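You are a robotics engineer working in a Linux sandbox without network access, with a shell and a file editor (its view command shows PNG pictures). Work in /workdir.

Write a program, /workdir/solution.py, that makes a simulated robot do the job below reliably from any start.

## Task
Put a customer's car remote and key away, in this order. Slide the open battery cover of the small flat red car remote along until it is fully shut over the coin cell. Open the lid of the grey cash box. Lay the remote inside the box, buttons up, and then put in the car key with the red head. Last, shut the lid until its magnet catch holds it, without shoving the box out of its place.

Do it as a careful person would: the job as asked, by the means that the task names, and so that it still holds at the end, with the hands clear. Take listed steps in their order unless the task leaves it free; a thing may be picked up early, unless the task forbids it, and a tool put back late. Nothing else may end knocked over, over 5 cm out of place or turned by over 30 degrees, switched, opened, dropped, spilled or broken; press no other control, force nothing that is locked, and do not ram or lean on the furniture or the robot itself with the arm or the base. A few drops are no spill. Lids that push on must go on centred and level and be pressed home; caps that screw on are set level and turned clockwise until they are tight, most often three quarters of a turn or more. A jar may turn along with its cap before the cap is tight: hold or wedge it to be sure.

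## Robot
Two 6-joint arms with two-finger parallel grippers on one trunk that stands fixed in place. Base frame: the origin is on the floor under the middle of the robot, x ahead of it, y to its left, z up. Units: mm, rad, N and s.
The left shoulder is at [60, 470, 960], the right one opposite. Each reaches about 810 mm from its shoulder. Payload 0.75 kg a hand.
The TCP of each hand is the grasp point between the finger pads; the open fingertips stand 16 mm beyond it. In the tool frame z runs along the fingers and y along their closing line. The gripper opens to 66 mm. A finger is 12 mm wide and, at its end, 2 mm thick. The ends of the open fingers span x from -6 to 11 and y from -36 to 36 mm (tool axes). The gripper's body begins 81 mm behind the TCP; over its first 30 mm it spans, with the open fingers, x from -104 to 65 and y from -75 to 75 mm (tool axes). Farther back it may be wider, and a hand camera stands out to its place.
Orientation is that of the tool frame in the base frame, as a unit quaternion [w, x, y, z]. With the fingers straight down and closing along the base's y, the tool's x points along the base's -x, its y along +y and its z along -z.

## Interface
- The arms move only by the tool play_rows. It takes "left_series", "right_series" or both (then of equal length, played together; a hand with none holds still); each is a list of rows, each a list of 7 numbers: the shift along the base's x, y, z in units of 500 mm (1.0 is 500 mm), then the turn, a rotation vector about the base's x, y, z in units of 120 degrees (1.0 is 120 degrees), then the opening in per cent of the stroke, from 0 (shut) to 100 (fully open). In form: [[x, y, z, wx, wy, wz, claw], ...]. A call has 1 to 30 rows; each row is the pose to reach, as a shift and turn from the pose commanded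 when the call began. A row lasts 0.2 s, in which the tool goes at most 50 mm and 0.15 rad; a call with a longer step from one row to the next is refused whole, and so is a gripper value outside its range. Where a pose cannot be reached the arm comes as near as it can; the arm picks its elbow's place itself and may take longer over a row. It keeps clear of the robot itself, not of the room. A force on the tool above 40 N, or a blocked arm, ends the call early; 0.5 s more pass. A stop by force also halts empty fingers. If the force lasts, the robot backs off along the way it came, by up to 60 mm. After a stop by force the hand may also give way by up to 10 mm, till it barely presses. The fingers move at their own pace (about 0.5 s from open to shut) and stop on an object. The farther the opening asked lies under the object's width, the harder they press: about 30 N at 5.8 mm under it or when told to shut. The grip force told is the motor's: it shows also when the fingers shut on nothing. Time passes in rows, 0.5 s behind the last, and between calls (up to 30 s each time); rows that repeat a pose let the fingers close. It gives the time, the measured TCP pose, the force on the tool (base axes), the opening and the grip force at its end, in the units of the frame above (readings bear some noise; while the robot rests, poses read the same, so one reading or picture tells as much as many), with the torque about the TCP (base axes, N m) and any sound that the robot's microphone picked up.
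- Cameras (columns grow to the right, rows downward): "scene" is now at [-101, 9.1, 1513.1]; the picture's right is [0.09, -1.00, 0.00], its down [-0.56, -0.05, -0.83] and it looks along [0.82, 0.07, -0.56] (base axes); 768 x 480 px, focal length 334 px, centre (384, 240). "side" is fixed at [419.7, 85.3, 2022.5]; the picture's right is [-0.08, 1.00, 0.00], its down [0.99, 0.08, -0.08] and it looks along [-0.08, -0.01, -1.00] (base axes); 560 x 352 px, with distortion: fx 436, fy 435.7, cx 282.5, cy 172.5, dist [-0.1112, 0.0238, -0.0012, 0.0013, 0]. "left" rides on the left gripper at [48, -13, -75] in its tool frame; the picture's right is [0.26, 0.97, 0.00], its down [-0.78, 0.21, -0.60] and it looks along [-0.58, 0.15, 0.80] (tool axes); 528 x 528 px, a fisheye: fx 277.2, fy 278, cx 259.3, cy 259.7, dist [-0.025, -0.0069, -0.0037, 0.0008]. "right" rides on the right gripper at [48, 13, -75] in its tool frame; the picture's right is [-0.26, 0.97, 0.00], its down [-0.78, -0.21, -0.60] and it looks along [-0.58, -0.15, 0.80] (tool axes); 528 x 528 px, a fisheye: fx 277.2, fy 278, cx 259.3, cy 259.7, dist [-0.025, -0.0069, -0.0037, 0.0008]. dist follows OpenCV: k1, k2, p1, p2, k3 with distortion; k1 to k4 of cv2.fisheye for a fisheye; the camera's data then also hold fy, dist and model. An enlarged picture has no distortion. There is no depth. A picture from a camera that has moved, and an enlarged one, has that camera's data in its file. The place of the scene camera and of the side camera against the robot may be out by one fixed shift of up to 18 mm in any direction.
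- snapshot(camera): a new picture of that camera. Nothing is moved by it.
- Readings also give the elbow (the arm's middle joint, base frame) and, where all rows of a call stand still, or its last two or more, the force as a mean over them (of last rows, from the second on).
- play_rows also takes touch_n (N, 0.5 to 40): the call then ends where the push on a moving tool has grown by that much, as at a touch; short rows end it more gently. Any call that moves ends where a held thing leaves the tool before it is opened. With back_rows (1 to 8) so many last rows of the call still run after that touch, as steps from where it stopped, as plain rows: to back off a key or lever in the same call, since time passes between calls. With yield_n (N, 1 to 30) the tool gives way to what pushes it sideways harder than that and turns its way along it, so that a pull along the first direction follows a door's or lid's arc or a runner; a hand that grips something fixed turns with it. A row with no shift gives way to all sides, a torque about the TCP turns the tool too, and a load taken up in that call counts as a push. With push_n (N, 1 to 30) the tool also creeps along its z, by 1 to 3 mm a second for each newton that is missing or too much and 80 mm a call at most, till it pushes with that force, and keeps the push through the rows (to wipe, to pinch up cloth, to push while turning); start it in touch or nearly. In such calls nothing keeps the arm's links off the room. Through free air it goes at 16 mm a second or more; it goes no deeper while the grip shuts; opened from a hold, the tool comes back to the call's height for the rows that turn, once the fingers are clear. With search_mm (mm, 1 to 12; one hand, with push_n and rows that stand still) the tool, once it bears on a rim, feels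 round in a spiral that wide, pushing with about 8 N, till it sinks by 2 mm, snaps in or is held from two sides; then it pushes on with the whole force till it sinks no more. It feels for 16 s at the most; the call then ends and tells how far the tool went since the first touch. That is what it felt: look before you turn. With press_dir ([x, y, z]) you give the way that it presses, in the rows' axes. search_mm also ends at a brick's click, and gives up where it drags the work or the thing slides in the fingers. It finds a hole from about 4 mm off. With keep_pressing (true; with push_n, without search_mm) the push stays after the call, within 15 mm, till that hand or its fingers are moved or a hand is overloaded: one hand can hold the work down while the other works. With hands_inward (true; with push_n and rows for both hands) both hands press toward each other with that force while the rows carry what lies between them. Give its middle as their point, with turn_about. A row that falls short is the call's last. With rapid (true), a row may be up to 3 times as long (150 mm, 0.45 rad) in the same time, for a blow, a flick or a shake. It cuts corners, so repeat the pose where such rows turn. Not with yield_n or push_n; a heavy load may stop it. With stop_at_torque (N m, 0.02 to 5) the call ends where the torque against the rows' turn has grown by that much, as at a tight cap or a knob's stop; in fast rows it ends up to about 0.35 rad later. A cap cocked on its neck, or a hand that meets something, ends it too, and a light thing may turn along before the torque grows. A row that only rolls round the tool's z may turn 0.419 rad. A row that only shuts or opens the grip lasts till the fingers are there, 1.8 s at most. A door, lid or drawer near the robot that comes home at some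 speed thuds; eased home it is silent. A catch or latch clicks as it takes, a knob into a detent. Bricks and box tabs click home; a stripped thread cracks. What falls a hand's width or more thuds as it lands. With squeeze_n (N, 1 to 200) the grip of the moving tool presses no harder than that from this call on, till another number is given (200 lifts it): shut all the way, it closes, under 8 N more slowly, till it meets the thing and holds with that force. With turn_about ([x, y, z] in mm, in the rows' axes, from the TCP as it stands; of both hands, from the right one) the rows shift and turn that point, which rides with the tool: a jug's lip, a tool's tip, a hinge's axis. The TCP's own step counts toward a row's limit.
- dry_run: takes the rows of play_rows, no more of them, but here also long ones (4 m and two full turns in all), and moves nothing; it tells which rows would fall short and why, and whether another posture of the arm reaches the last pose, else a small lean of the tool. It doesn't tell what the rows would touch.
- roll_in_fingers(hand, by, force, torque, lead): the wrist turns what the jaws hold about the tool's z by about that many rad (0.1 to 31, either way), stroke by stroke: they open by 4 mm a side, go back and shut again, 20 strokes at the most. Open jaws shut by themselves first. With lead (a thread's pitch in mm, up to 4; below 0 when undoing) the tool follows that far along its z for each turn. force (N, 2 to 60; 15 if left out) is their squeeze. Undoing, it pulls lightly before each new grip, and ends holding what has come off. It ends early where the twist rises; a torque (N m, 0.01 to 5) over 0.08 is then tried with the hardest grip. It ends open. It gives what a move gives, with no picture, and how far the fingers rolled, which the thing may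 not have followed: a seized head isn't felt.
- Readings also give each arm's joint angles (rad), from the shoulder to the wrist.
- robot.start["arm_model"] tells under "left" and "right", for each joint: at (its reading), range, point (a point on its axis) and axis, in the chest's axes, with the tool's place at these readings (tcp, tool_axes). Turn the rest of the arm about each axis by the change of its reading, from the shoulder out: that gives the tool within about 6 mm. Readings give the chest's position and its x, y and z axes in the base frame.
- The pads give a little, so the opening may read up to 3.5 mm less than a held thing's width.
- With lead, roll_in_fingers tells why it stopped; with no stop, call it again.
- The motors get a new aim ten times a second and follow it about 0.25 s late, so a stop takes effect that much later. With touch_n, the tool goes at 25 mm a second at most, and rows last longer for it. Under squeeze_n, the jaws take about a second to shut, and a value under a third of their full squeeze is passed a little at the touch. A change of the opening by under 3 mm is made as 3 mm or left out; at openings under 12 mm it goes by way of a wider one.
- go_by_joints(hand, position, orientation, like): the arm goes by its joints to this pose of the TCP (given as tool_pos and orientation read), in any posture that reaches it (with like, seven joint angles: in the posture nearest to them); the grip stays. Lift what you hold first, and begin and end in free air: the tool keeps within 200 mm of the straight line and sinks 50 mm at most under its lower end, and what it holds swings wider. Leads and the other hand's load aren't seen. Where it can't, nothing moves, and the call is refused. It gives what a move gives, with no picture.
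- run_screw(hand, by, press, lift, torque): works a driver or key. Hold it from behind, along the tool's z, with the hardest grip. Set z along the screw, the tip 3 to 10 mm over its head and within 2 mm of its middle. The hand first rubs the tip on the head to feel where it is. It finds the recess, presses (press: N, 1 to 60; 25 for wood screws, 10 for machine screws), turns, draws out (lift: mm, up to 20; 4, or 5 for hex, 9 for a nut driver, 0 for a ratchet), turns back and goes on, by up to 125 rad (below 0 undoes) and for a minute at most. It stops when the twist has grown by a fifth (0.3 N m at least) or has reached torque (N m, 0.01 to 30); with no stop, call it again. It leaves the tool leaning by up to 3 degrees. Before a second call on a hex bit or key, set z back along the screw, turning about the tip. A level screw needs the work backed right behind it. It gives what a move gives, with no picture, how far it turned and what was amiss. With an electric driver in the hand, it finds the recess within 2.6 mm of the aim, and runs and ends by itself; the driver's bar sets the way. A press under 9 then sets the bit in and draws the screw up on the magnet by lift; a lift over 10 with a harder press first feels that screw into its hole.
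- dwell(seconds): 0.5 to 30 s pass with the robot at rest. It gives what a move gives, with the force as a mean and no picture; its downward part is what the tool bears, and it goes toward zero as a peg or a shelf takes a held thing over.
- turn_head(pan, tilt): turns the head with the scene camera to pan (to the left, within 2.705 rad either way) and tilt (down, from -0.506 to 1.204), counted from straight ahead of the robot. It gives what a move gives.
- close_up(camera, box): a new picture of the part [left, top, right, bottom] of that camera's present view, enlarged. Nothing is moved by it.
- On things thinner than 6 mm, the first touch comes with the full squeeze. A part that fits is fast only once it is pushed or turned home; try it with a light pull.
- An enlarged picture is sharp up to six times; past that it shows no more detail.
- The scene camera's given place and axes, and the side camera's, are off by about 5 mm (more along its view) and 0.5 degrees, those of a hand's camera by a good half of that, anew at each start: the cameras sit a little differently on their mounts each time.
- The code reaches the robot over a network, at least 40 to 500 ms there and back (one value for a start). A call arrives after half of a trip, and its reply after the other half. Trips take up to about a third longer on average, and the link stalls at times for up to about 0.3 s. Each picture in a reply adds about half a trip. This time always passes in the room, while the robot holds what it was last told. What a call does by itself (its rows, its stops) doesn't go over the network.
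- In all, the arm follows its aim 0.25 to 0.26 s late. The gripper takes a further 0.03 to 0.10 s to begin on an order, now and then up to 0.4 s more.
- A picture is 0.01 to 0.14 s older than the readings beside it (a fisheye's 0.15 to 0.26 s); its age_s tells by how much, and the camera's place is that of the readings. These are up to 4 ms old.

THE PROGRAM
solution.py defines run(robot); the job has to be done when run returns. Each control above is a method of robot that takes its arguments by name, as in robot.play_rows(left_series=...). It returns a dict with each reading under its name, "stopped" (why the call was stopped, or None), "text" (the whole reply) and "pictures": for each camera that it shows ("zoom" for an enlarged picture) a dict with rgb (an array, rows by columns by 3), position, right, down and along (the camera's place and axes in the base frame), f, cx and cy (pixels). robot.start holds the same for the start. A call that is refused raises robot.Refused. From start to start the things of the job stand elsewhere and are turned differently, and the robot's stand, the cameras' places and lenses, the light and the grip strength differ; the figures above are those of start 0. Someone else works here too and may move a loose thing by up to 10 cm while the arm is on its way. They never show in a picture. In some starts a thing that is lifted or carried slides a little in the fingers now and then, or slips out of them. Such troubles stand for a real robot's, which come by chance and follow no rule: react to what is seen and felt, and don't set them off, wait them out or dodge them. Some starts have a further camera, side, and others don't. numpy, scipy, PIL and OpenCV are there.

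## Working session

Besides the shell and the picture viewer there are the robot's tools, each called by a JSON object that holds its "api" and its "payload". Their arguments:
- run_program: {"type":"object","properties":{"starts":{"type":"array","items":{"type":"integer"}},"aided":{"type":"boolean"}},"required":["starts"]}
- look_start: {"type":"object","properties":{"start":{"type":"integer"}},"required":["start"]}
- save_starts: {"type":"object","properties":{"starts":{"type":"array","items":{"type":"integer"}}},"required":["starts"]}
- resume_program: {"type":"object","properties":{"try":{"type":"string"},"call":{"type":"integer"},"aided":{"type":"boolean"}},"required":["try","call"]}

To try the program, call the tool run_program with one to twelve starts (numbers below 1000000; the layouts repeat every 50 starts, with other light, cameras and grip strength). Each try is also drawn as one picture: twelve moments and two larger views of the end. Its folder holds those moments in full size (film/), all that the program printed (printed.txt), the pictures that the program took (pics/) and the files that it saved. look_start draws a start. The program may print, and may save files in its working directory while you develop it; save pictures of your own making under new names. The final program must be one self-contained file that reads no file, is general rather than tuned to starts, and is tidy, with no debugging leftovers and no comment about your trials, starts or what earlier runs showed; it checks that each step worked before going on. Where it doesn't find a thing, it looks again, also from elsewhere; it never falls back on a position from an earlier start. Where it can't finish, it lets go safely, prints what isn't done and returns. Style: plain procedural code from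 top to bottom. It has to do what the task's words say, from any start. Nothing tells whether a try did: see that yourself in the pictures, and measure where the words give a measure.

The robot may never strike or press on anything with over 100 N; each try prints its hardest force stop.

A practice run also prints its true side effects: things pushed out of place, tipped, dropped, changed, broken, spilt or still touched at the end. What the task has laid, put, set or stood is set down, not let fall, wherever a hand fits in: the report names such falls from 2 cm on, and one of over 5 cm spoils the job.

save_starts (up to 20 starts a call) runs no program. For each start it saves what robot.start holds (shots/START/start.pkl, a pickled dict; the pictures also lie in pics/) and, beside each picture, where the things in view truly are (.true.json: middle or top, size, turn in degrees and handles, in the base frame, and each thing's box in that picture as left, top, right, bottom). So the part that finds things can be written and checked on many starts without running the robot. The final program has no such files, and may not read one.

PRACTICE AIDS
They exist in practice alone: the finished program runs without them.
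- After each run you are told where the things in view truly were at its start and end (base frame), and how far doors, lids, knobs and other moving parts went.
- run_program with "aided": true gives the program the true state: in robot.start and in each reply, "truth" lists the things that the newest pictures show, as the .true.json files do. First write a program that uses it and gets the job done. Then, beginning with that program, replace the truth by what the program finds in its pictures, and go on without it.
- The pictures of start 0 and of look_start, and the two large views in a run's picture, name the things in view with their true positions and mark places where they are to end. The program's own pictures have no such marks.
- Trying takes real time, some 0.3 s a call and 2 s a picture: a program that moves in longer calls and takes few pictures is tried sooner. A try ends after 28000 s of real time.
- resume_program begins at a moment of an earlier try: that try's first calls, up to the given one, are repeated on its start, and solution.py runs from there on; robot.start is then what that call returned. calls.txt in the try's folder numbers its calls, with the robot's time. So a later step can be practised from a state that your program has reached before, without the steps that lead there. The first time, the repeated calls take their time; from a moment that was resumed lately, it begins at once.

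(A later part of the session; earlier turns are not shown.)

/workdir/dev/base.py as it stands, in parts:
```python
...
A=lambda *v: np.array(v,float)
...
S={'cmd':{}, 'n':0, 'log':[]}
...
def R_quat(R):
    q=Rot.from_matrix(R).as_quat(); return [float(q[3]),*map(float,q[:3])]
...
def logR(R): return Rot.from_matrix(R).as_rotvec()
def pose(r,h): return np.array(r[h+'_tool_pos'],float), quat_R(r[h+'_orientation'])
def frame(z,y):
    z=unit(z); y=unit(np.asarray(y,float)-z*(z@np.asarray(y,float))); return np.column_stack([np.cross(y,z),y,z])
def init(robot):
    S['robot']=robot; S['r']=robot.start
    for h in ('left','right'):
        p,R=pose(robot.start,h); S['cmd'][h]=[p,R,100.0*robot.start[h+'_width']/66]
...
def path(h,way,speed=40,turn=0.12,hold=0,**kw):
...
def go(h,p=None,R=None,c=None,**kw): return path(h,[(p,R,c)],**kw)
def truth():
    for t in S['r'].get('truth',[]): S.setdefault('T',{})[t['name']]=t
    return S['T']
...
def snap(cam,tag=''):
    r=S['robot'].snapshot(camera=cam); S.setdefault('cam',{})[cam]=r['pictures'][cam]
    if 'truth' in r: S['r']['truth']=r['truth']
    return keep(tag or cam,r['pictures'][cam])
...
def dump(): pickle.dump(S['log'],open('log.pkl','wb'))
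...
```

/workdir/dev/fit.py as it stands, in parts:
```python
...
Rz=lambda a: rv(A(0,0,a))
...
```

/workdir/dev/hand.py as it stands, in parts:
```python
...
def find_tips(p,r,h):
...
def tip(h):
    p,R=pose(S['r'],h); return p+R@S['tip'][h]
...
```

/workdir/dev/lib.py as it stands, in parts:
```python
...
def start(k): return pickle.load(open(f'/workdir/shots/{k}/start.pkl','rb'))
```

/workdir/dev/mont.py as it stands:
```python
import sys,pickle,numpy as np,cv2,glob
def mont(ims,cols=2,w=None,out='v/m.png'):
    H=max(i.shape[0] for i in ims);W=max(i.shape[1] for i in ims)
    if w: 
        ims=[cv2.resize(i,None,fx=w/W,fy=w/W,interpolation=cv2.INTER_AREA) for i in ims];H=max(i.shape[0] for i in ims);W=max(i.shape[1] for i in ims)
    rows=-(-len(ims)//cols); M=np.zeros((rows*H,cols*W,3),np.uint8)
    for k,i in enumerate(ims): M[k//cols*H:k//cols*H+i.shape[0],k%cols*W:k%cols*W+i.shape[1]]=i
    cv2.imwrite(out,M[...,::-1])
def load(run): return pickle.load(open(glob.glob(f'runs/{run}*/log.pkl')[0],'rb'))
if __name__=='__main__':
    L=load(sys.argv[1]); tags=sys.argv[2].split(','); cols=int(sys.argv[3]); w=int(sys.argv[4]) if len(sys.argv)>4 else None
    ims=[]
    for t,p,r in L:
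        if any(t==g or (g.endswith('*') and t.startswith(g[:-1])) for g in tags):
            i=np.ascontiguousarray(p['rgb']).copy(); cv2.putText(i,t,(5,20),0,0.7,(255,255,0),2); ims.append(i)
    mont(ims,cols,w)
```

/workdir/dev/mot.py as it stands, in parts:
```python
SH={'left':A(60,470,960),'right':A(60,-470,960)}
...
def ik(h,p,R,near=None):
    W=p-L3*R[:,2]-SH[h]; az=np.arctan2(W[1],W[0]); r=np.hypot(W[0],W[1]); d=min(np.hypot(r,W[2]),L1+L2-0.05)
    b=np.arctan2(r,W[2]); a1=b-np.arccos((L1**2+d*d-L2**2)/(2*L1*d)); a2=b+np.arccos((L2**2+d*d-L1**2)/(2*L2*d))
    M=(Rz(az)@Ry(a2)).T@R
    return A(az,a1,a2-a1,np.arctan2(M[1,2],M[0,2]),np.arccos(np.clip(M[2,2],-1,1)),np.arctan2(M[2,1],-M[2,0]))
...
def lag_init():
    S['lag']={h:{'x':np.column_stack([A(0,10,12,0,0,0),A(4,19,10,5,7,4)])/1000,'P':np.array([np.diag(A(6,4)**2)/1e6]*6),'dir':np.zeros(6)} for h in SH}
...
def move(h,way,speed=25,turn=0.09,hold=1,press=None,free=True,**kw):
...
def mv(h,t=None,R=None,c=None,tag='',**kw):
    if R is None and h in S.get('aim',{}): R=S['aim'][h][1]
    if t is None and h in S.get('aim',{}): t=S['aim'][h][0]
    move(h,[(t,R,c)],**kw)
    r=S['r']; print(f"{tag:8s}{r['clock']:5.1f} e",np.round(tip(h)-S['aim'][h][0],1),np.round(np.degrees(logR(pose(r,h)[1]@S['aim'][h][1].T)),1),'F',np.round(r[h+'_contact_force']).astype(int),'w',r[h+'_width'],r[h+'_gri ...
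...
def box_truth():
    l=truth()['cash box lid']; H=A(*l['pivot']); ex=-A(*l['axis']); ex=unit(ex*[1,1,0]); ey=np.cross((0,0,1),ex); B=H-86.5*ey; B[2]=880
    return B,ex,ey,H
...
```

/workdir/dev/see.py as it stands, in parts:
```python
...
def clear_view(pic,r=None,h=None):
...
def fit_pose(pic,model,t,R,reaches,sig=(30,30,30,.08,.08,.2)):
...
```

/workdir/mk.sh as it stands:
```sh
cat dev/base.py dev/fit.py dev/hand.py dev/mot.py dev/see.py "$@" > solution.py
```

View /workdir/v/m.png

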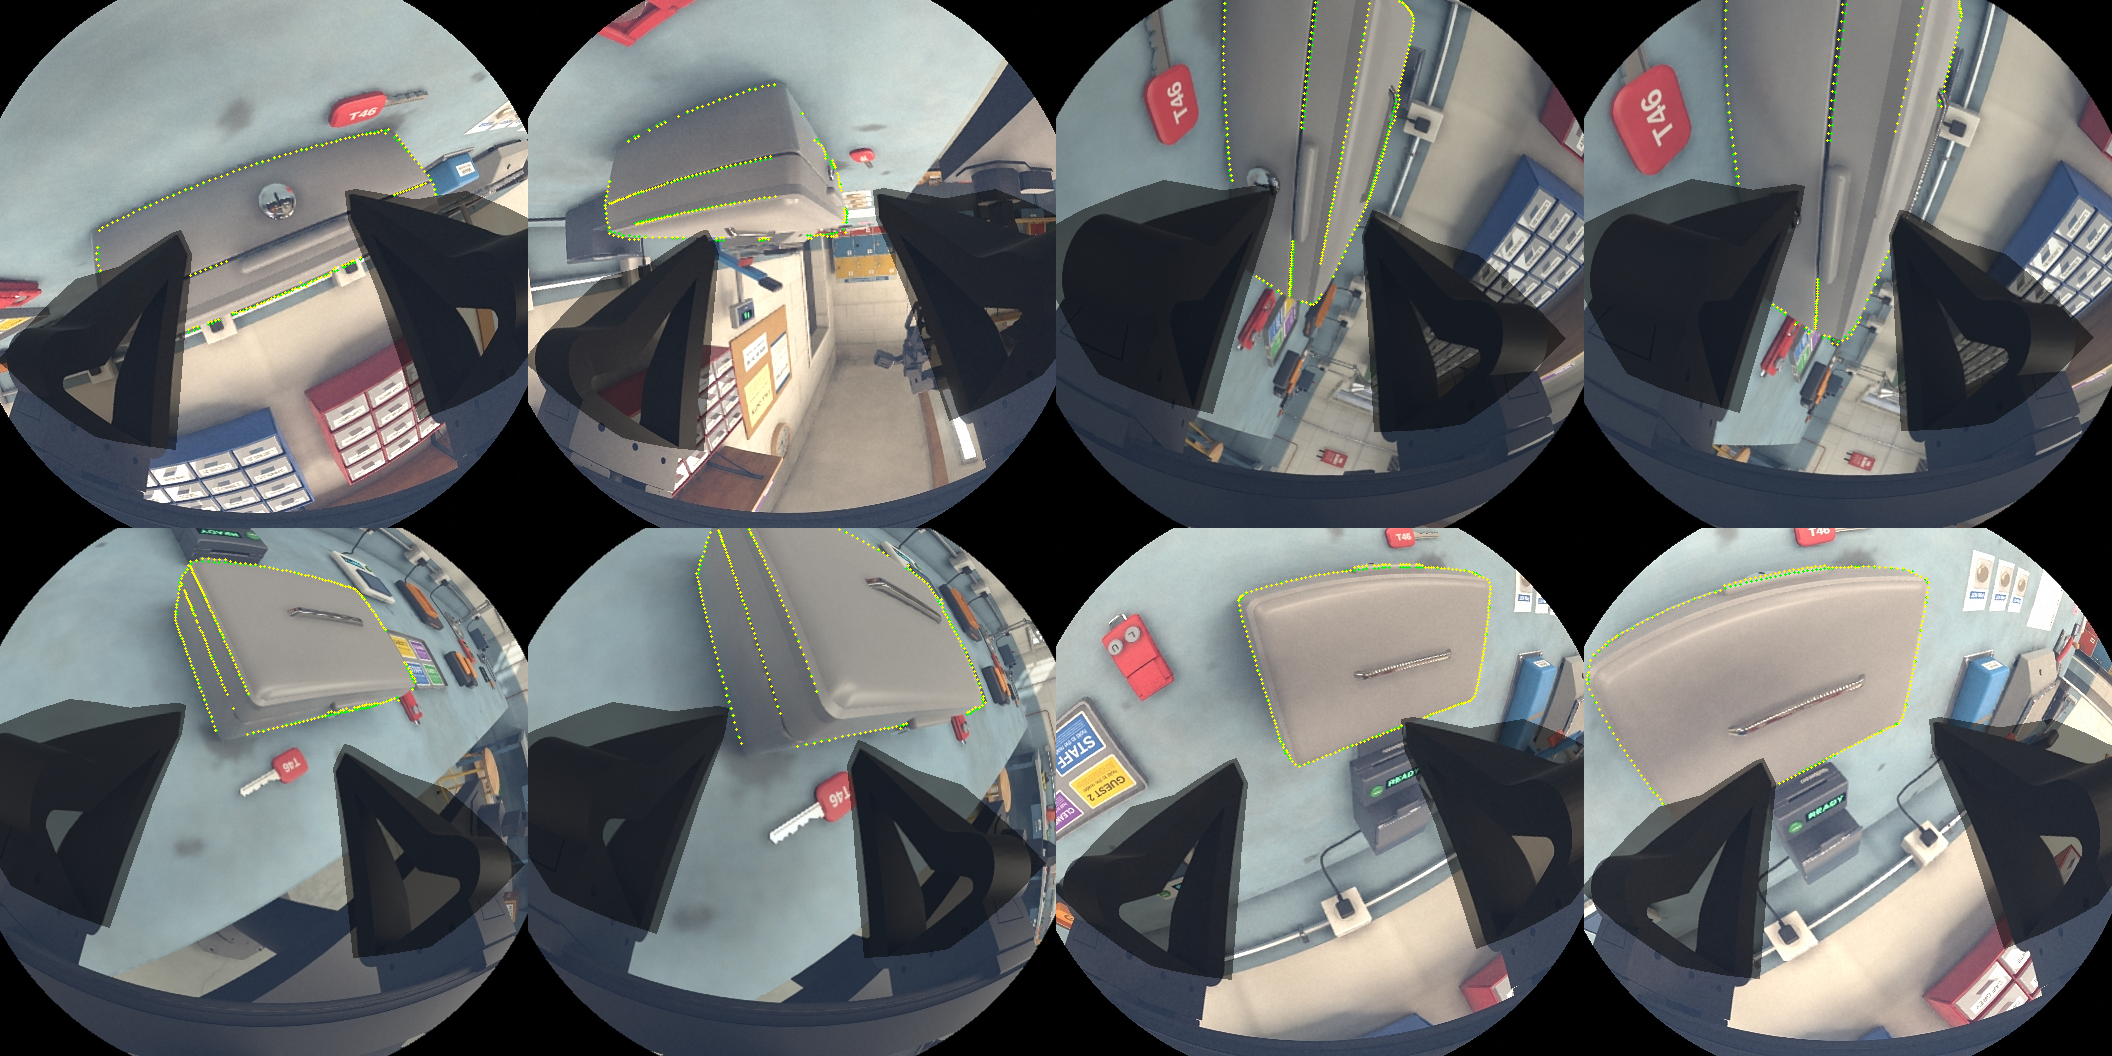

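```bash
cd /workdir; sed -i 's/^BOXG=.*/BOXG=[125,84,10,7.5,2,75,8,78.5,20,80]/' dev/see.py
cat > dev/exp.py <<'E'
ez=A(0,0,1)
def see_box(h,B,Q,tag,reaches=(20,15,10,6,4,2,1.5,1.5),fix=False):
    p=snap(h,tag); clear_view(p,S['r'],h); pv=tip(h); E=S.setdefault('E',{}).get(h,np.eye(3))
    t,R,q=fit_pose(p,box_model,pv+E@(B-pv),E@Q,reaches)
    if fix: Q=Rz(np.arctan2(*(E.T@R)[[1,0],0]))
    E=S['E'][h]=R@Q.T; B=pv+E.T@(t-pv)
    print(tag,'box',np.round(B,1),np.round(np.degrees(logR(E)),1),round(q,2),'tip in box',np.round((pv-B)@Q,1)); return B,Q
def jump(h,t,R):
    S['r']=S['robot'].go_by_joints(hand=h,position=list(t-R@S['tip'][h]),orientation=R_quat(R)); S['cmd'][h]=[t-R@S['tip'][h],R,S['cmd'][h][2]]
def roll(h,a,**kw):
    p,R,c=S['cmd'][h]; go(h,p,R@Rz(a),**kw)
def state(h,tag):
    r=S['r']; snap('scene',tag); T=truth(); print(tag,'w',r[h+'_width'],r[h+'_grip_force'],'F',np.round(r[h+'_contact_force']),'lid',T['cash box lid']['now'],T['cash box lid']['centre'],T.get('cash box',{}).get('tilt'),[l for l in S['r']['text'].split('\n') if not l.startswith(('left','right','chest','head','clock'))]); return T['cash box lid']['now']
def begin(robot):
    init(robot); lag_init(); T=truth()
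    for g in SH: find_tips(robot.start['pictures'][g],robot.start,g)
    S['r']=robot.turn_head(pan=0.1,tilt=0.8)
    B,ex,ey,H=box_truth(); return B,np.column_stack([ex,ey,ez])
def rapid(h,shifts):
    p,R,c=S['cmd'][h]; S['r']=r=S['robot'].play_rows(**{h+'_series':[[*map(float,s/500),0,0,0,float(c)] for s in shifts]},rapid=True)
    S['cmd'][h][0]=p+shifts[-1]
    if r['stopped']: print('STOP',r['stopped']); S['cmd'][h]=[*pose(r,h),c]
E
cat > dev/e11.py <<'E'
def run(robot):
    B,Q=begin(robot); h='left'; t=np.radians(35); z=A(0,np.cos(t),-np.sin(t)); Rb=frame(z,A(1,0,0))
    if Rb[2,0]<0: Rb=frame(z,A(-1,0,0))
    lead=5*Rb[:,0]
    jump(h,B+Q@A(0,-140,110),Q@Rb); B,Q=see_box(h,B,Q,'a')
    for x,zz in ((0,30),(25,30),(25,14),(50,47),(50,60),(50,70),(15,60)):
        R=S['E'][h]@Q@Rb
        move(h,[(B+Q@(A(x,-100,zz)-lead),R,0)],speed=15); move(h,[(B+Q@(A(x,-79 if zz<50 else -81,zz)-lead),R,0)],speed=3,free=False)
        B,Q=see_box(h,B,Q,'p',(6,4,2,1.5,1.5),True); print('   contact',np.round((tip(h)-B)@Q+lead,1))
        move(h,[(tip(h)-15*Q[:,1],R,0)],speed=15)
    t=np.radians(17); z=A(0,np.cos(t),-np.sin(t)); Rb=frame(z,ez)
    if abs(ik(h,B,Q@Rb)[5])>1.6: Rb=frame(z,-ez)
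    up=Rb[:,1]*np.sign(Rb[2,1])
    mv(h,B+Q@A(0,-130,110),Q@Rb,c=100); mv(h,B+Q@(A(22,-110,45)+33*up),Q@Rb); B,Q=see_box(h,B,Q,'b',(10,6,4,2,1.5,1.5))
    for amp in (35,50,70,90):
        R=S['E'][h]@Q@Rb
        mv(h,B+Q@(A(22,-95,35)+33*up),R,speed=8); mv(h,B+Q@(A(22,-84.5,35)+33*up),R,speed=4); B,Q=see_box(h,B,Q,'c',(6,4,2,1.5,1.5),True); print('  low tip',(tip(h)-B)@Q-33*up)
        t0=tip(h); rapid(h,[Q@A(0,2,amp),Q@A(0,2,40)]); print(tip(h)-t0); a=state(h,'flick%d'%amp)
        if a>1: break
        mv(h,t0,R,speed=4,free=False); B,Q=see_box(h,B,Q,'d',(10,6,4,2,1.5,1.5),True)
    if a>1:
        t1=tip(h); mv(h,t1-8*ez,R,speed=4,free=False); state(h,'lower')
    dump()
E
sh mk.sh dev/exp.py dev/e11.py
```

```text
(no output)
```

{"api": "run_program", "payload": {"starts": [6], "aided": true}}

```text
start 6: the program ran to its end; ended at 66 s after 62 calls; force stops 0; side effects: none; picture: runs/018_start6/film.png
truly, at the start (base frame, mm): red car remote battery cover middle [445.0, -147.0, 894.0], slid to 24.0 (shut 0.0, open 24.0); cash box lid middle [518.0, 80.0, 956.0], turned to -0.0 degrees (shut 0.0, open 105.0); red car remote middle [446.0, -147.0, 886.0], turned -84.0 degrees; car key middle [399.0, 161.0, 883.0], turned 99.0 degrees; blister pack middle [451.0, 429.0, 884.0], turned -88.0 degrees; blister pack middle [450.0, 519.0, 884.0], turned -87.0 degrees; blister pack middle [451.0, 609.0, 884.0], turned -91.0 degrees; access card middle [497.0, -372.0, 883.0], turned -91.0 degrees; battery pack middle [520.0, -620.0, 906.0], turned -82.0 degrees; card tray middle [530.0, -320.0, 886.0], turned -90.0 degrees; access card middle [563.0, -372.0, 883.0], turned -89.0 degrees; access card middle [497.0, -268.0, 883.0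], turned -91.0 degrees; battery pack middle [510.0, -730.0, 906.0], turned -95.0 degrees; red car remote unlock button middle [423.0, -159.0, 896.0], slid to -0.0 (shut 0.0, open 2.0); access card middle [563.0, -268.0, 883.0], turned -90.0 degrees; red car remote lock button middle [421.0, -140.0, 896.0], slid to -0.0 (shut 0.0, open 2.0)
truly, at the end (base frame, mm): red car remote battery cover middle [445.0, -147.0, 894.0], slid to 24.0 (shut 0.0, open 24.0); cash box lid middle [521.0, 79.0, 956.0], turned to -0.0 degrees (shut 0.0, open 105.0); red car remote middle [446.0, -147.0, 886.0], turned -84.0 degrees; car key middle [399.0, 161.0, 883.0], turned 99.0 degrees; cash box middle [523.0, 79.0, 907.0], turned -89.0 degrees; red car remote lock button middle [421.0, -140.0, 896.0], slid to -0.0 (shut 0.0, open 2.0); coin cell middle [468.0, -145.0, 890.0], turned -84.0 degrees; red car remote unlock button middle [423.0, -159.0, 896.0], slid to -0.0 (shut 0.0, open 2.0); electronics bench cards drawer middle [426.0, -100.0, 758.0], slid to 0.0 (shut 0.0, open 330.0); label printer print button middle [735.0, 64.0, 933.0], slid to -0.0 (shut 0.0, open 2.0); access card middle [497.0, -268.0, 883.0], turned -91.0 degrees; label printer middle [750.0, 100.0, 922.0], turned -90.0 degrees; access card middle [497.0, -372.0, 883.0], turned -91.0 degrees; access card middle [563.0, -268.0, 883.0], turned -90.0 degrees; battery pack middle [520.0, -620.0, 906.0], turned -82.0 degrees; blister pack middle [451.0, 429.0, 884.0], turned -88.0 degrees
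truly, parts that move: red car remote battery cover slides from 0 (shut) to 24 (open) mm: 24 at the start, 24 to 24 on the way, 24 at the end; cash box lid turns from 0 (shut) to 105 (open) degrees: -0 at the start, -0 to 0.1 on the way, -0 at the end; red car remote unlock button slides from 0 (shut) to 2 (open) mm: -0 at the start, -0 to -0 on the way, -0 at the end; red car remote lock button slides from 0 (shut) to 2 (open) mm: -0 at the start, -0 to -0 on the way, -0 at the end; electronics bench cards drawer slides from 0 (shut) to 330 (open) mm: 0 at the start, 0 to 0 on the way, 0 at the end; label printer print button slides from 0 (shut) to 2 (open) mm: -0 at the start, -0 to -0 on the way, -0 at the end; label printer lid turns from 0 (shut) to 100 (open) degrees: -0 at the start, -0 to -0 on the way, -0 at the end
]
   contact [ 53.  -80.4  58.8]
p box [525.6  85.7 876.5] [-2.2 -0.4  1. ] 0.88 tip in box [ 48.5 -85.7  69.3]
   contact [ 48.5 -82.8  73.4]
p box [529.8  85.2 877.4] [-2.1 -0.4  1. ] 0.91 tip in box [ 17.2 -91.6  55.4]
   contact [ 17.2 -88.7  59.5]
         40.5 e [-0.8 -0.3 -0.5] [-0.1 -0.1  0. ] F [-3 14  2] w 66.0 0.0 
         41.7 e [-1.1  0.  -2.6] [ 0.  -0.   0.3] F [-7 14  4] w 66.0 0.2 
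b box [534.   79.  880.5] [-2.7 -1.6  0.5] 0.71 tip in box [  15.5 -105.3   70.8]
         43.4 e [ 0.8 -1.2  0.7] [ 0.   0.  -0.1] F [-5  7  3] w 66.0 0.1 
         44.7 e [0.5 0.4 0.9] [-0.2  0.1 -0.2] F [-7 14  4] w 66.0 0.1 
c box [530.7  81.9 882.6] [-2.7 -2.8  0.5] 0.57 tip in box [ 24.9 -71.1  65.5]
  low tip [ 24.95 -80.78  33.89]
[ 1.7  -1.9  12.14]
flick35 w 66.0 0.0 F [ -3.  -1. -10.] lid -0.0 [523.0, 80.0, 956.0] 0 []
         47.5 e [ 0.9  1.  -0.2] [ 0.2  0.2 -0.2] F [ 2 -3  5] w 66.0 0.1 
d box [530.2  83.4 883.1] [-2.7 -3.5  0.6] 0.52 tip in box [ 25.2 -69.8  64.7]
         48.8 e [1.8 1.8 0.1] [-0.1  0.2 -0.2] F [  7 -16  -7] w 66.0 0.1 
         50.1 e [-0.1  0.7  1.5] [ 0.2 -0.1  0. ] F [-6 13  3] w 66.0 0.0 
c box [531.2  81.1 882.7] [-2.6 -3.6  0.6] 0.59 tip in box [ 18.7 -75.9  68.4]
  low tip [ 18.67 -85.56  36.84]
[ 2.04 -1.62 17.26]
flick50 w 66.0 0.1 F [-1. -2. -9.] lid 0.0 [523.0, 80.0, 956.0] 0 []
         53.1 e [-1.4 -0.5  1.2] [ 0.3 -0.1  0. ] F [1 2 5] w 66.0 0.0 
d box [527.7  84.5 883.9] [-2.3 -5.2  0.6] 0.64 tip in box [ 22.1 -74.1  68.4]
         54.4 e [-1.5 -1.1  1.7] [ 0.4  0.1 -0.1] F [ 3 -1  5] w 66.0 0.1 
         56.0 e [ 0.7  0.5 -0.4] [-0.3  0.   0.2] F [-6 13  3] w 66.0 0.0 
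c box [525.7  88.2 884.7] [-2.8 -6.3  0.6] 0.78 tip in box [ 26.9 -71.8  65.3]
  low tip [ 26.91 -81.43  33.78]
[ 4.5  -1.24 23.14]
flick70 w 66.0 0.0 F [ 2. -6. -5.] lid 0.1 [525.0, 80.0, 959.0] 1 []
         59.1 e [ 0.3  1.3 -0.5] [-0.3  0.1 -0.1] F [ 2 -2  5] w 66.0 0.0 
d box [525.8  87.1 884.5] [-2.8 -6.1  0.6] 0.79 tip in box [ 24.5 -71.6  65.1]
         60.5 e [-0.4  1.6 -1. ] [-0.3 -0.   0.2] F [  6 -16  -7] w 66.0 0.0 
         61.8 e [0.6 0.3 0.6] [0.1 0.1 0.4] F [-6 12  4] w 66.0 0.0 
c box [525.8  87.8 884.6] [-2.9 -6.2  0.6] 0.77 tip in box [ 22.6 -74.3  67. ]
  low tip [ 22.62 -83.9   35.46]
[ 3.17 -2.43 33.97]
flick90 w 66.0 0.0 F [ 1. -4. -1.] lid 0.1 [526.0, 79.0, 964.0] 5 []
         65.6 e [ 0.4 -0.7  0.5] [-0.2  0.   0. ] F [ 3 -1  5] w 66.0 0.0 
d box [523.5  85.4 884.8] [-2.8 -6.1  0.6] 0.79 tip in box [ 20.2 -71.7  67.3]
```

```bash
cd /workdir; head -22 $(ls -d runs/* | tail -1)/printed.txt
```

```text
tips left [ 1.44  1.11 21.42] 0.9523809523809523
tips right [-0.43  1.55 15.05] 0.9642857142857143
a box [522.3  76.3 874.5] [-1.1 -0.9  1. ] 0.9 tip in box [  -5.5 -142.4  113.1]
p box [525.7  85.5 878.2] [-2.1 -0.7  1. ] 0.83 tip in box [  9.4 -84.6  26.4]
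   contact [  9.4 -81.8  30.5]
p box [524.9  86.8 878.2] [-1.9 -0.8  1. ] 0.85 tip in box [ 26.6 -82.3  25.2]
   contact [ 26.6 -79.5  29.3]
p box [525.3  84.7 877.9] [-2.1 -0.9  1. ] 0.9 tip in box [ 22.3 -82.9  11.2]
   contact [ 22.3 -80.   15.3]
p box [524.6  86.  877.4] [-1.7 -0.4  1. ] 0.95 tip in box [ 53.7 -84.8  43. ]
   contact [ 53.7 -81.9  47.1]
p box [524.1  87.3 878.4] [-2.5 -0.   1. ] 0.9 tip in box [ 53.  -83.3  54.7]
   contact [ 53.  -80.4  58.8]
p box [525.6  85.7 876.5] [-2.2 -0.4  1. ] 0.88 tip in box [ 48.5 -85.7  69.3]
   contact [ 48.5 -82.8  73.4]
p box [529.8  85.2 877.4] [-2.1 -0.4  1. ] 0.91 tip in box [ 17.2 -91.6  55.4]
   contact [ 17.2 -88.7  59.5]
         40.5 e [-0.8 -0.3 -0.5] [-0.1 -0.1  0. ] F [-3 14  2] w 66.0 0.0 
         41.7 e [-1.1  0.  -2.6] [ 0.  -0.   0.3] F [-7 14  4] w 66.0 0.2 
b box [534.   79.  880.5] [-2.7 -1.6  0.5] 0.71 tip in box [  15.5 -105.3   70.8]
         43.4 e [ 0.8 -1.2  0.7] [ 0.   0.  -0.1] F [-5  7  3] w 66.0 0.1 
         44.7 e [0.5 0.4 0.9] [-0.2  0.1 -0.2] F [-7 14  4] w 66.0 0.1 
```

```bash
cd /workdir; grep -h "lid" runs/014_start26/printed.txt runs/014_start22/printed.txt | cut -c1-200; cat runs/013_start10/printed.txt | tail -22 | cut -c1-160; cat runs/012_start10/printed.txt | tail -14 | cut -c1-160; cat runs/018_start6/calls.txt | tail -22 | cut -c1-150
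```

```text
    up lid 0.1 [431.0, 24.0, 962.0] 3 [880.0, 944.0] []
    mv(h,t0+A(0,0,25),speed=2,press=A(0,0,8),tag='up',hold=2); print(tor(),S['r'][h+'_mean force']); a=lidstate('up')
   trim [-0.7  0.7 -0.1] [ 1.  3. -4.  2.  5.  2.] [ 2. -0.  1.  1. -2. 11.]
         13.5 e [ 0.4 -1.4  2.3] [ 0.1  0.1 -0.3] F [1 2 6] w 33.0 0.0 
   trim [ 0.6 -0.6  1.3] [ 3.  4.  1. -0. -5. -4.] [ 1. -4.  3. -5. -5. -0.]
   trim [-0.3 -0.5 -1.4] [-1.  4. -3.  5.  5.  0.] [ 2.  0.  3. -6. -2.  1.]
   trim [ 2.6 -0.6  1.8] [-2. -0. -3.  6.  2. -1.] [-4.  1. -5.  1.  0.  3.]
touch    19.0 e [ 1.2 -2.5  0.7] [-0.1  0.3 -0.5] F [ 8  2 16] w 33.0 0.0 
7.8 23.1 [-0.89 -1.32 80.62]
pull4    22.3 e [-0.2 -0.  -2. ] [-0.2  0.2 -0.3] F [17 15 -5] w 7.8 22.8 
    0.0 [437.0, -70.0, 956.0] 0 [880.0, 933.0]
pull8    24.1 e [ 0.4 -0.1 -1.3] [-0.1  0.  -0.5] F [ -2  -1 -20] w 7.8 23.1 
    0.1 [437.0, -70.0, 957.0] 0 [880.0, 934.0]
pull12   25.6 e [1.9 2.1 1.3] [ 0.6 -0.3 -0.6] F [ -4  -2 -19] w 7.8 23.0 
    0.1 [439.0, -68.0, 960.0] 1 [881.0, 938.0]
pull16   27.7 e [6.1 4.3 6.5] [ 1.2 -1.4 -0.8] F [ 10   9 -17] w 7.8 23.2 
    0.1 [443.0, -66.0, 965.0] 2 [884.0, 946.0]
         30.0 e [ 1.7 -1.1  0.2] [ 0.1  0.1 -0.3] F [-4 -3  1] w 7.8 23.0 
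   true cash box lid [437.0, -71.0, 956.0] -0.0 None
   true cash box [435.0, -71.0, 907.0] None 73.0
['clock: 32.7']
         34.3 e [-0.6  0.  -0.6] [-0.4 -0.2  0.1] F [11  9 -1] w 65.6 0.0 
[[  9.25   8.99   3.44 -27.91  12.23  23.15]
 [  2.34  17.45   3.95   2.43   0.76   4.16]]
   true cash box lid [415.0, -59.0, 956.0] -0.0 None
   true cash box [413.0, -59.0, 907.0] None 74.0
   true cash box lid [412.0, -59.0, 956.0] -0.0 None
   true cash box [409.0, -59.0, 907.0] None 74.0
.0, 0.913, -0.223, 1.541, 2.808]
right_elbow: [193.1, -289.0, 1167.0]
right joints allow a turn about the tool's z of: [0.175, -5.76]
chest position: [0.1, -0.1, 960.1]
chest axes: [[1.0, 0.0, 0.0], [0.0, 1.0, 0.0], [0.0, 0.0, 1.0]]
head pan, tilt: [-0.25, 0.977]
stops so far: 2, the hardest at 40 N
         33.5 e [ 1.5  2.3 14.9] [ 2.6 -0.1  0.5] F [ 6  6 -4] w 66.0 0.1 
[[ -1.32  17.07 -12.01  -2.74  15.31  -9.4 ]
 [  7.91  16.35  16.25   0.95  10.92   1.44]]
41 47.5 s snapshot
42 48.8 s play_rows
43 50.1 s play_rows
44 50.2 s snapshot
45 51.2 s play_rows
46 51.3 s snapshot
47 53.1 s play_rows
48 53.2 s snapshot
49 54.4 s play_rows
50 56.0 s play_rows
51 56.0 s snapshot
52 57.1 s play_rows
53 57.1 s snapshot
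54 59.1 s play_rows
55 59.2 s snapshot
56 60.5 s play_rows
57 61.8 s play_rows
58 61.9 s snapshot
59 62.9 s play_rows
60 63.0 s snapshot
61 65.6 s play_rows
62 65.6 s snapshot
```

```bash
cd /workdir; cat > dev/e12.py <<'E'
def run(robot):
    B,Q=begin(robot); h='right'; t=np.radians(35); z=A(0,np.cos(t),-np.sin(t)); Rb=frame(z,A(1,0,0))
    if Rb[2,0]<0: Rb=frame(z,A(-1,0,0))
    lead=5*Rb[:,0]; out=[]
    jump(h,B+Q@A(0,-140,110),Q@Rb); B,Q=see_box(h,B,Q,'a')
    for x,zz in ((0,31),(-24,31),(24,12),(-48,47),(48,60),(-48,70),(0,60)):
        R=S['E'][h]@Q@Rb; a=A(x,-100,zz)-lead
        move(h,[(B+Q@a,R,0)],speed=15); B0,Q0=B,Q=see_box(h,B,Q,'o',(10,6,4,2,1.5,1.5),True)
        for f in (5,8,11):
            move(h,[(B0+Q0@(A(x,-84,zz)-lead),R,0)],speed=4,press=f*Q[:,1])
            B,Q=see_box(h,B,Q,'p',(10,6,4,2,1.5,1.5),True)
            if (B-B0)@Q[:,1]>1.5: break
        out.append((f,np.round((tip(h)-B)@Q+lead,1),np.round((B-B0)@Q,1),np.round(S['r'][h+'_contact_force']@Q)))
        move(h,[(tip(h)-15*Q[:,1],R,0)],speed=15)
    print('\n'*2000)
    for o in out: print(*o)
    dump()
E
sed -i "s/print('\\\\n'\*2000)/print(' '*1500)/" dev/e12.py; sh mk.sh dev/exp.py dev/e12.py
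```

```text
(no output)
```

{"api": "run_program", "payload": {"starts": [4], "aided": true}}

```text
start 4: the program ran to its end; ended at 62 s after 60 calls; force stops 1, the hardest at 40 N; side effects: none; picture: runs/019_start4/film.png
truly, at the start (base frame, mm): red car remote battery cover middle [399.0, -168.0, 894.0], slid to 24.0 (shut 0.0, open 24.0); cash box lid middle [412.0, 14.0, 956.0], turned to -0.0 degrees (shut 0.0, open 105.0); red car remote middle [398.0, -169.0, 886.0], turned 153.0 degrees; cash box top [413.0, 16.0, 884.0], turned -20.0 degrees; car key middle [501.0, 225.0, 883.0], turned 71.0 degrees; blister pack middle [450.0, 469.0, 884.0], turned -87.0 degrees; blister pack middle [451.0, 559.0, 884.0], turned -91.0 degrees; blister pack middle [451.0, 379.0, 884.0], turned -88.0 degrees; access card middle [497.0, -422.0, 883.0], turned -91.0 degrees; access card middle [497.0, -318.0, 883.0], turned -91.0 degrees; card tray middle [530.0, -370.0, 886.0], turned -90.0 degrees; access card middle [563.0, -422.0, 883.0], turned -89.0 degrees; battery pack middle [520.0, -670.0, 906.0], turned -82.0 degrees; coin cell middle [388.0, -189.0, 890.0], turned 153.0 degrees; access card middle [563.0, -318.0, 883.0], turned -90.0 degrees; red car remote lock button middle [418.0, -152.0, 896.0], slid to -0.0 (shut 0.0, open 2.0)
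truly, at the end (base frame, mm): red car remote battery cover middle [399.0, -168.0, 894.0], slid to 24.0 (shut 0.0, open 24.0); cash box lid middle [416.0, 27.0, 956.0], turned to -0.0 degrees (shut 0.0, open 105.0); red car remote middle [398.0, -169.0, 886.0], turned 153.0 degrees; car key middle [501.0, 225.0, 883.0], turned 71.0 degrees; red car remote lock button middle [418.0, -152.0, 896.0], slid to -0.0 (shut 0.0, open 2.0); cash box middle [417.0, 29.0, 907.0], turned -20.0 degrees; electronics bench cards drawer middle [426.0, -150.0, 758.0], slid to 0.0 (shut 0.0, open 330.0); access card middle [497.0, -318.0, 883.0], turned -91.0 degrees; blister pack middle [450.0, 469.0, 884.0], turned -87.0 degrees; access card middle [563.0, -318.0, 883.0], turned -90.0 degrees; blister pack middle [451.0, 559.0, 884.0], turned -91.0 degrees; blister pack middle [451.0, 379.0, 884.0], turned -88.0 degrees; card tray middle [530.0, -370.0, 886.0], turned -90.0 degrees; access card middle [497.0, -422.0, 883.0], turned -91.0 degrees; label printer print button middle [735.0, 14.0, 933.0], slid to -0.0 (shut 0.0, open 2.0); access card middle [563.0, -422.0, 883.0], turned -89.0 degrees
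truly, parts that move: red car remote battery cover slides from 0 (shut) to 24 (open) mm: 24 at the start, 24 to 24 on the way, 24 at the end; cash box lid turns from 0 (shut) to 105 (open) degrees: -0 at the start, -0 to -0 on the way, -0 at the end; red car remote lock button slides from 0 (shut) to 2 (open) mm: -0 at the start, -0 to -0 on the way, -0 at the end; red car remote unlock button slides from 0 (shut) to 2 (open) mm: -0 at the start, -0 to -0 on the way, -0 at the end; electronics bench cards drawer slides from 0 (shut) to 330 (open) mm: 0 at the start, 0 to 0 on the way, 0 at the end; label printer print button slides from 0 (shut) to 2 (open) mm: -0 at the start, -0 to -0 on the way, -0 at the end
3.5  16.9 883.1] [-1.9 -3.9  0. ] 0.8 tip in box [ 47.5 -81.1  58.5]
p box [414.   17.2 882.9] [-1.9 -3.9  0. ] 0.76 tip in box [ 45.9 -80.9  59.4]
o box [414.8  19.1 880.5] [-1.7 -4.1  0.1] 0.86 tip in box [ -46.8 -105.    71.3]
p box [416.   18.5 881.9] [-1.8 -4.   0.1] 0.9 tip in box [-52.5 -84.3  63.9]
p box [415.8  18.4 881.9] [-1.8 -4.   0.1] 0.9 tip in box [-51.9 -83.6  66.7]
p box [416.   18.5 882. ] [-1.8 -4.   0.1] 0.91 tip in box [-53.6 -83.6  67.2]
o box [413.9  18.4 881.1] [-1.4 -4.2  0.1] 0.82 tip in box [   0.6 -103.1   52.9]
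p box [415.7  22.9 881.7] [-1.6 -4.1  0.1] 0.81 tip in box [ -2.5 -90.7  55.8]
                                                                                                                                                                                                                                                                                                                                                                                                                                                                                                                                                                                                                                                                                                                                                                                                                                                                                                                                                                                                                                                                                                                                                                                                                                                                                                                                                                                                                                                                                                                                                            
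11 [ -3.4 -81.   36.7] [-0.6  2.5  0.6] [ 1. -1. -3.]
8 [-22.  -81.2  36.5] [-4.1  2.   0.3] [-0.  4.  5.]
11 [ 24.  -80.   36.4] [0.1 2.7 0.1] [ -5. -13.  19.]
11 [-50.4 -82.2  50. ] [0.1 1.5 0.9] [ 5.  4. -6.]
11 [ 45.9 -78.   63.5] [-0.7 -0.   2.5] [ 7. 10. -5.]
11 [-53.6 -80.7  71.3] [ 1.3 -0.1  1.5] [ 3. 10. -4.]
5 [ -2.5 -87.8  59.9] [0.1 4.8 0.6] [ -5. -16.   3.]
```

```bash
cd /workdir; cut -c1-120 runs/019_start4/printed.txt | head -30; python3 - <<'E'
import sys; sys.path.insert(0,'dev')
from mont import *
L=[x for x in load('019') if x[0]=='p']
print(len(L)); mont([L[i][1]['rgb'] for i in (2,7,10,13,16,17)],3)
E
```

```text
tips left [ 1.74 -1.86 18.99] 1.0
tips right [ 2.43  0.09 17.61] 0.9642857142857143
a box [412.3  12.3 880.2] [-0.9 -3.7  0.1] 0.88 tip in box [   1.  -137.2  110. ]
o box [411.7   9.7 878.7] [-1.5 -4.   0.1] 0.84 tip in box [  0.1 -98.6  24.9]
p box [411.8  11.  879.3] [-1.7 -4.   0.1] 0.81 tip in box [ -0.1 -83.3  32.3]
p box [411.5  11.1 878.8] [-1.7 -4.1  0.1] 0.79 tip in box [ -0.9 -83.1  33.1]
p box [412.   12.2 879.3] [-1.7 -4.2  0.1] 0.79 tip in box [ -3.4 -83.9  32.6]
o box [411.4  12.1 878.1] [-1.8 -4.1  0. ] 0.82 tip in box [ -22.9 -101.4   30.2]
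p box [408.2  14.1 878.3] [-1.9 -4.3  0. ] 0.76 tip in box [-22.  -83.4  31.8]
p box [408.3  15.5 878.5] [-1.8 -4.3  0.1] 0.75 tip in box [-22.  -84.1  32.4]
o box [413.2  13.  878.2] [-1.6 -3.6  0. ] 0.86 tip in box [ 12.5 -94.2  29.5]
STOP stopped in row 8 (right hand): the force on the tool passed its limit at 40 N (the readings are from after the stop
p box [412.8  13.  878.6] [-1.8 -3.7  0. ] 0.86 tip in box [ 24.8 -85.4  30.6]
p box [413.4  13.9 878. ] [-1.8 -3.6  0. ] 0.84 tip in box [ 25.3 -83.   31. ]
p box [414.2  15.6 878.3] [-1.7 -3.6  0. ] 0.83 tip in box [ 24.  -82.9  32.3]
o box [413.1  16.3 878.3] [-2.1 -4.4  0. ] 0.83 tip in box [ -42.8 -104.2   45.6]
p box [413.4  17.1 879.2] [-1.9 -4.7  0.1] 0.83 tip in box [-51.1 -86.4  41.7]
p box [414.7  17.2 880.5] [-1.5 -4.8  0.1] 0.86 tip in box [-52.6 -86.5  41.6]
p box [413.7  17.7 879.1] [-1.9 -4.6  0.1] 0.82 tip in box [-50.4 -85.1  45.9]
o box [414.6  17.  880.4] [-1.4 -4.   0.1] 0.8 tip in box [  43.7 -105.1   50.6]
p box [413.7  16.8 883. ] [-1.7 -3.9  0.1] 0.77 tip in box [ 45.8 -82.1  56. ]
p box [413.5  16.9 883.1] [-1.9 -3.9  0. ] 0.8 tip in box [ 47.5 -81.1  58.5]
p box [414.   17.2 882.9] [-1.9 -3.9  0. ] 0.76 tip in box [ 45.9 -80.9  59.4]
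o box [414.8  19.1 880.5] [-1.7 -4.1  0.1] 0.86 tip in box [ -46.8 -105.    71.3]
p box [416.   18.5 881.9] [-1.8 -4.   0.1] 0.9 tip in box [-52.5 -84.3  63.9]
p box [415.8  18.4 881.9] [-1.8 -4.   0.1] 0.9 tip in box [-51.9 -83.6  66.7]
p box [416.   18.5 882. ] [-1.8 -4.   0.1] 0.91 tip in box [-53.6 -83.6  67.2]
o box [413.9  18.4 881.1] [-1.4 -4.2  0.1] 0.82 tip in box [   0.6 -103.1   52.9]
p box [415.7  22.9 881.7] [-1.6 -4.1  0.1] 0.81 tip in box [ -2.5 -90.7  55.8]
                                                                                                                        
18
```

View /workdir/v/m.png

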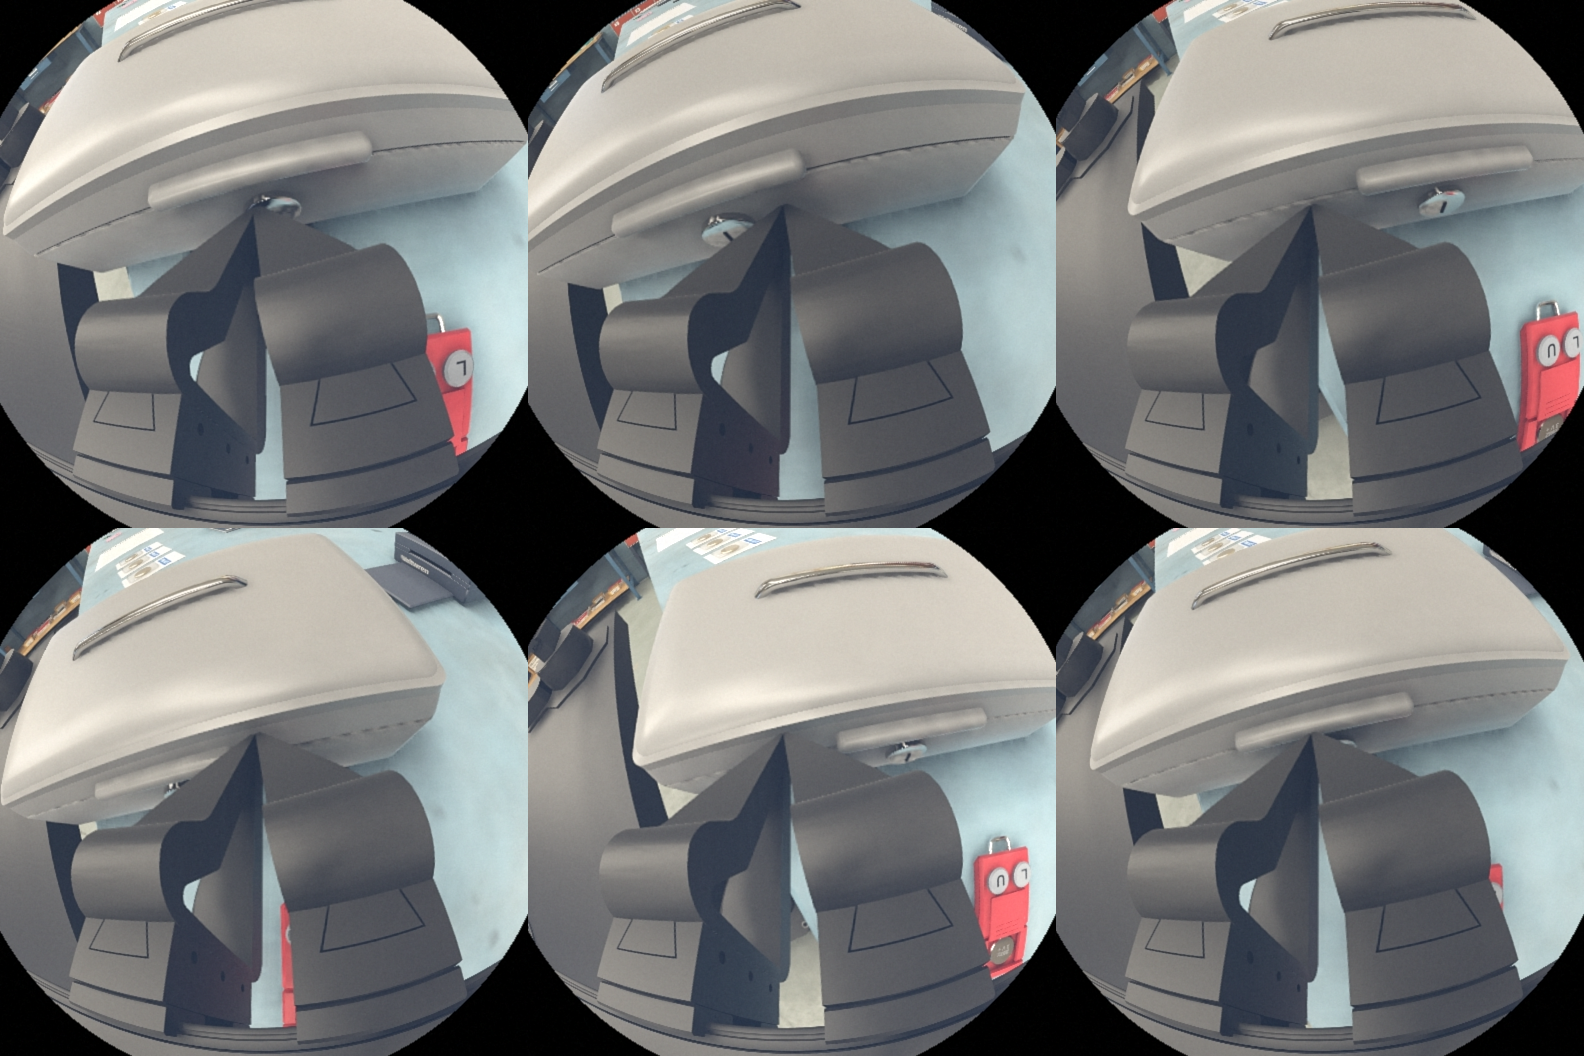

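```bash
cd /workdir; cat > dev/e13.py <<'E'
def run(robot):
    B,Q=begin(robot); h='left'; t=np.radians(17); z=A(np.cos(t),0,-np.sin(t)); Rb=frame(z,ez)
    if abs(ik(h,B,Q@Rb)[5])>1.6: Rb=frame(z,-ez)
    out=[]
    jump(h,B+Q@A(-190,-30,120),Q@Rb); B,Q=see_box(h,B,Q,'a'); R=S['E'][h]@Q@Rb
    move(h,[(B+Q@A(-160,-30,75),R,0)],speed=15); B,Q=see_box(h,B,Q,'b',(10,6,4,2,1.5,1.5))
    for zz in (45,58,61,64,68):
        move(h,[(B+Q@A(-140,-30,zz),R,0)],speed=15); snap('scene'); c0=A(*truth()['cash box lid']['centre'])
        for x,f in ((-124,0),(-120,3),(-116,5),(-112,6)):
            move(h,[(B+Q@A(x,-30,zz),R,0)],speed=3,press=f*Q[:,0]); snap('scene'); d=A(*truth()['cash box lid']['centre'])-c0
            out.append((zz,np.round((tip(h)-B-d)@Q,1),np.round(d@Q,1),truth()['cash box lid']['now']))
            if d@Q[:,0]>1.5: break
        snap(h,'p'); B=B+d
        move(h,[(tip(h)-25*Q[:,0],R,0)],speed=15)
    print(' '*1000)
    for o in out: print(*o)
    dump()
E
sh mk.sh dev/exp.py dev/e13.py
```

```text
(no output)
```

{"api": "run_program", "payload": {"starts": [6], "aided": true}}

```text
start 6: the program ran to its end; ended at 41 s after 55 calls; force stops 0; side effects: none; picture: runs/020_start6/film.png
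truly, at the start (base frame, mm): red car remote battery cover middle [445.0, -147.0, 894.0], slid to 24.0 (shut 0.0, open 24.0); cash box lid middle [518.0, 80.0, 956.0], turned to -0.0 degrees (shut 0.0, open 105.0); red car remote middle [446.0, -147.0, 886.0], turned -84.0 degrees; car key middle [399.0, 161.0, 883.0], turned 99.0 degrees; blister pack middle [451.0, 429.0, 884.0], turned -88.0 degrees; blister pack middle [450.0, 519.0, 884.0], turned -87.0 degrees; blister pack middle [451.0, 609.0, 884.0], turned -91.0 degrees; access card middle [497.0, -372.0, 883.0], turned -91.0 degrees; battery pack middle [520.0, -620.0, 906.0], turned -82.0 degrees; card tray middle [530.0, -320.0, 886.0], turned -90.0 degrees; access card middle [563.0, -372.0, 883.0], turned -89.0 degrees; access card middle [497.0, -268.0, 883.0], turned -91.0 degrees; battery pack middle [510.0, -730.0, 906.0], turned -95.0 degrees; red car remote unlock button middle [423.0, -159.0, 896.0], slid to -0.0 (shut 0.0, open 2.0); access card middle [563.0, -268.0, 883.0], turned -90.0 degrees; red car remote lock button middle [421.0, -140.0, 896.0], slid to -0.0 (shut 0.0, open 2.0)
truly, at the end (base frame, mm): red car remote battery cover middle [445.0, -147.0, 894.0], slid to 24.0 (shut 0.0, open 24.0); cash box lid middle [520.0, 50.0, 956.0], turned to -0.0 degrees (shut 0.0, open 105.0); red car remote middle [446.0, -147.0, 886.0], turned -84.0 degrees; car key middle [399.0, 161.0, 883.0], turned 99.0 degrees; cash box middle [522.0, 50.0, 907.0], turned -89.0 degrees; blister pack middle [451.0, 429.0, 884.0], turned -88.0 degrees; label printer print button middle [735.0, 64.0, 933.0], slid to -0.0 (shut 0.0, open 2.0); label printer middle [750.0, 100.0, 922.0], turned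 -90.0 degrees; blister pack middle [450.0, 519.0, 884.0], turned -87.0 degrees; label printer lid middle [820.0, 100.0, 970.0], turned to -0.0 degrees (shut 0.0, open 100.0); access card middle [497.0, -372.0, 883.0], turned -91.0 degrees; coin cell middle [468.0, -145.0, 890.0], turned -84.0 degrees; red car remote lock button middle [421.0, -140.0, 896.0], slid to -0.0 (shut 0.0, open 2.0); battery pack middle [520.0, -620.0, 906.0], turned -82.0 degrees; electronics bench cards drawer middle [426.0, -100.0, 758.0], slid to 0.0 (shut 0.0, open 330.0); red car remote unlock button middle [423.0, -159.0, 896.0], slid to -0.0 (shut 0.0, open 2.0)
truly, parts that move: red car remote battery cover slides from 0 (shut) to 24 (open) mm: 24 at the start, 24 to 24 on the way, 24 at the end; cash box lid turns from 0 (shut) to 105 (open) degrees: -0 at the start, -0 to -0 on the way, -0 at the end; red car remote unlock button slides from 0 (shut) to 2 (open) mm: -0 at the start, -0 to -0 on the way, -0 at the end; red car remote lock button slides from 0 (shut) to 2 (open) mm: -0 at the start, -0 to -0 on the way, -0 at the end; heat sealer arm turns from 0 (shut) to 28 (open) degrees: -0 at the start, -0 to -0 on the way, -0 at the end; label printer print button slides from 0 (shut) to 2 (open) mm: -0 at the start, -0 to -0 on the way, -0 at the end; label printer lid turns from 0 (shut) to 100 (open) degrees: -0 at the start, -0 to -0 on the way, -0 at the end; electronics bench cards drawer slides from 0 (shut) to 330 (open) mm: 0 at the start, 0 to 0 on the way, 0 at the end
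tips left [ 1.44  1.11 21.42] 0.9523809523809523
tips right [-0.43  1.55 15.05] 0.9642857142857143
a box [523.9  76.5 878. ] [-1.8  3.9  0.6] 0.77 tip in box [-193.2  -37.   118.8]
b box [527.   79.3 880.1] [-2.7  4.5 -1. ] 0.51 tip in box [-156.8  -33.3   65.5]
                                                                                                                                                                                                                                                                                                                                                                                                                                                                                                                                                                                                                                                                                                                                                                                                                                                                                                                                                                                                                                        
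45 [-128.3  -25.8   48.7] [0. 0. 0.] -0.0
45 [-120.2  -29.    47.9] [0. 0. 0.] -0.0
45 [-120.1  -28.7   48.6] [9. 0. 0.] -0.0
58 [-123.8  -25.8   60.8] [0. 0. 0.] -0.0
58 [-119.   -28.2   60.4] [0. 0. 0.] -0.0
58 [-118.7  -30.2   60.2] [5. 0. 0.] -0.0
61 [-123.5  -27.8   63.8] [0. 0. 0.] -0.0
61 [-117.9  -30.5   63.7] [0. 0. 0.] -0.0
61 [-117.8  -31.2   65.4] [7. 1. 0.] -0.0
64 [-123.7  -28.9   67.4] [0. 0. 0.] -0.0
64 [-117.5  -32.3   66.1] [0. 0. 0.] -0.0
64 [-116.6  -32.3   68.3] [5. 1. 0.] -0.0
68 [-123.3  -28.9   70. ] [0. 0. 0.] -0.0
68 [-115.8  -32.6   69.8] [0. 0. 0.] -0.0
68 [-116.5  -32.1   70.7] [4. 0. 0.] -0.0
```

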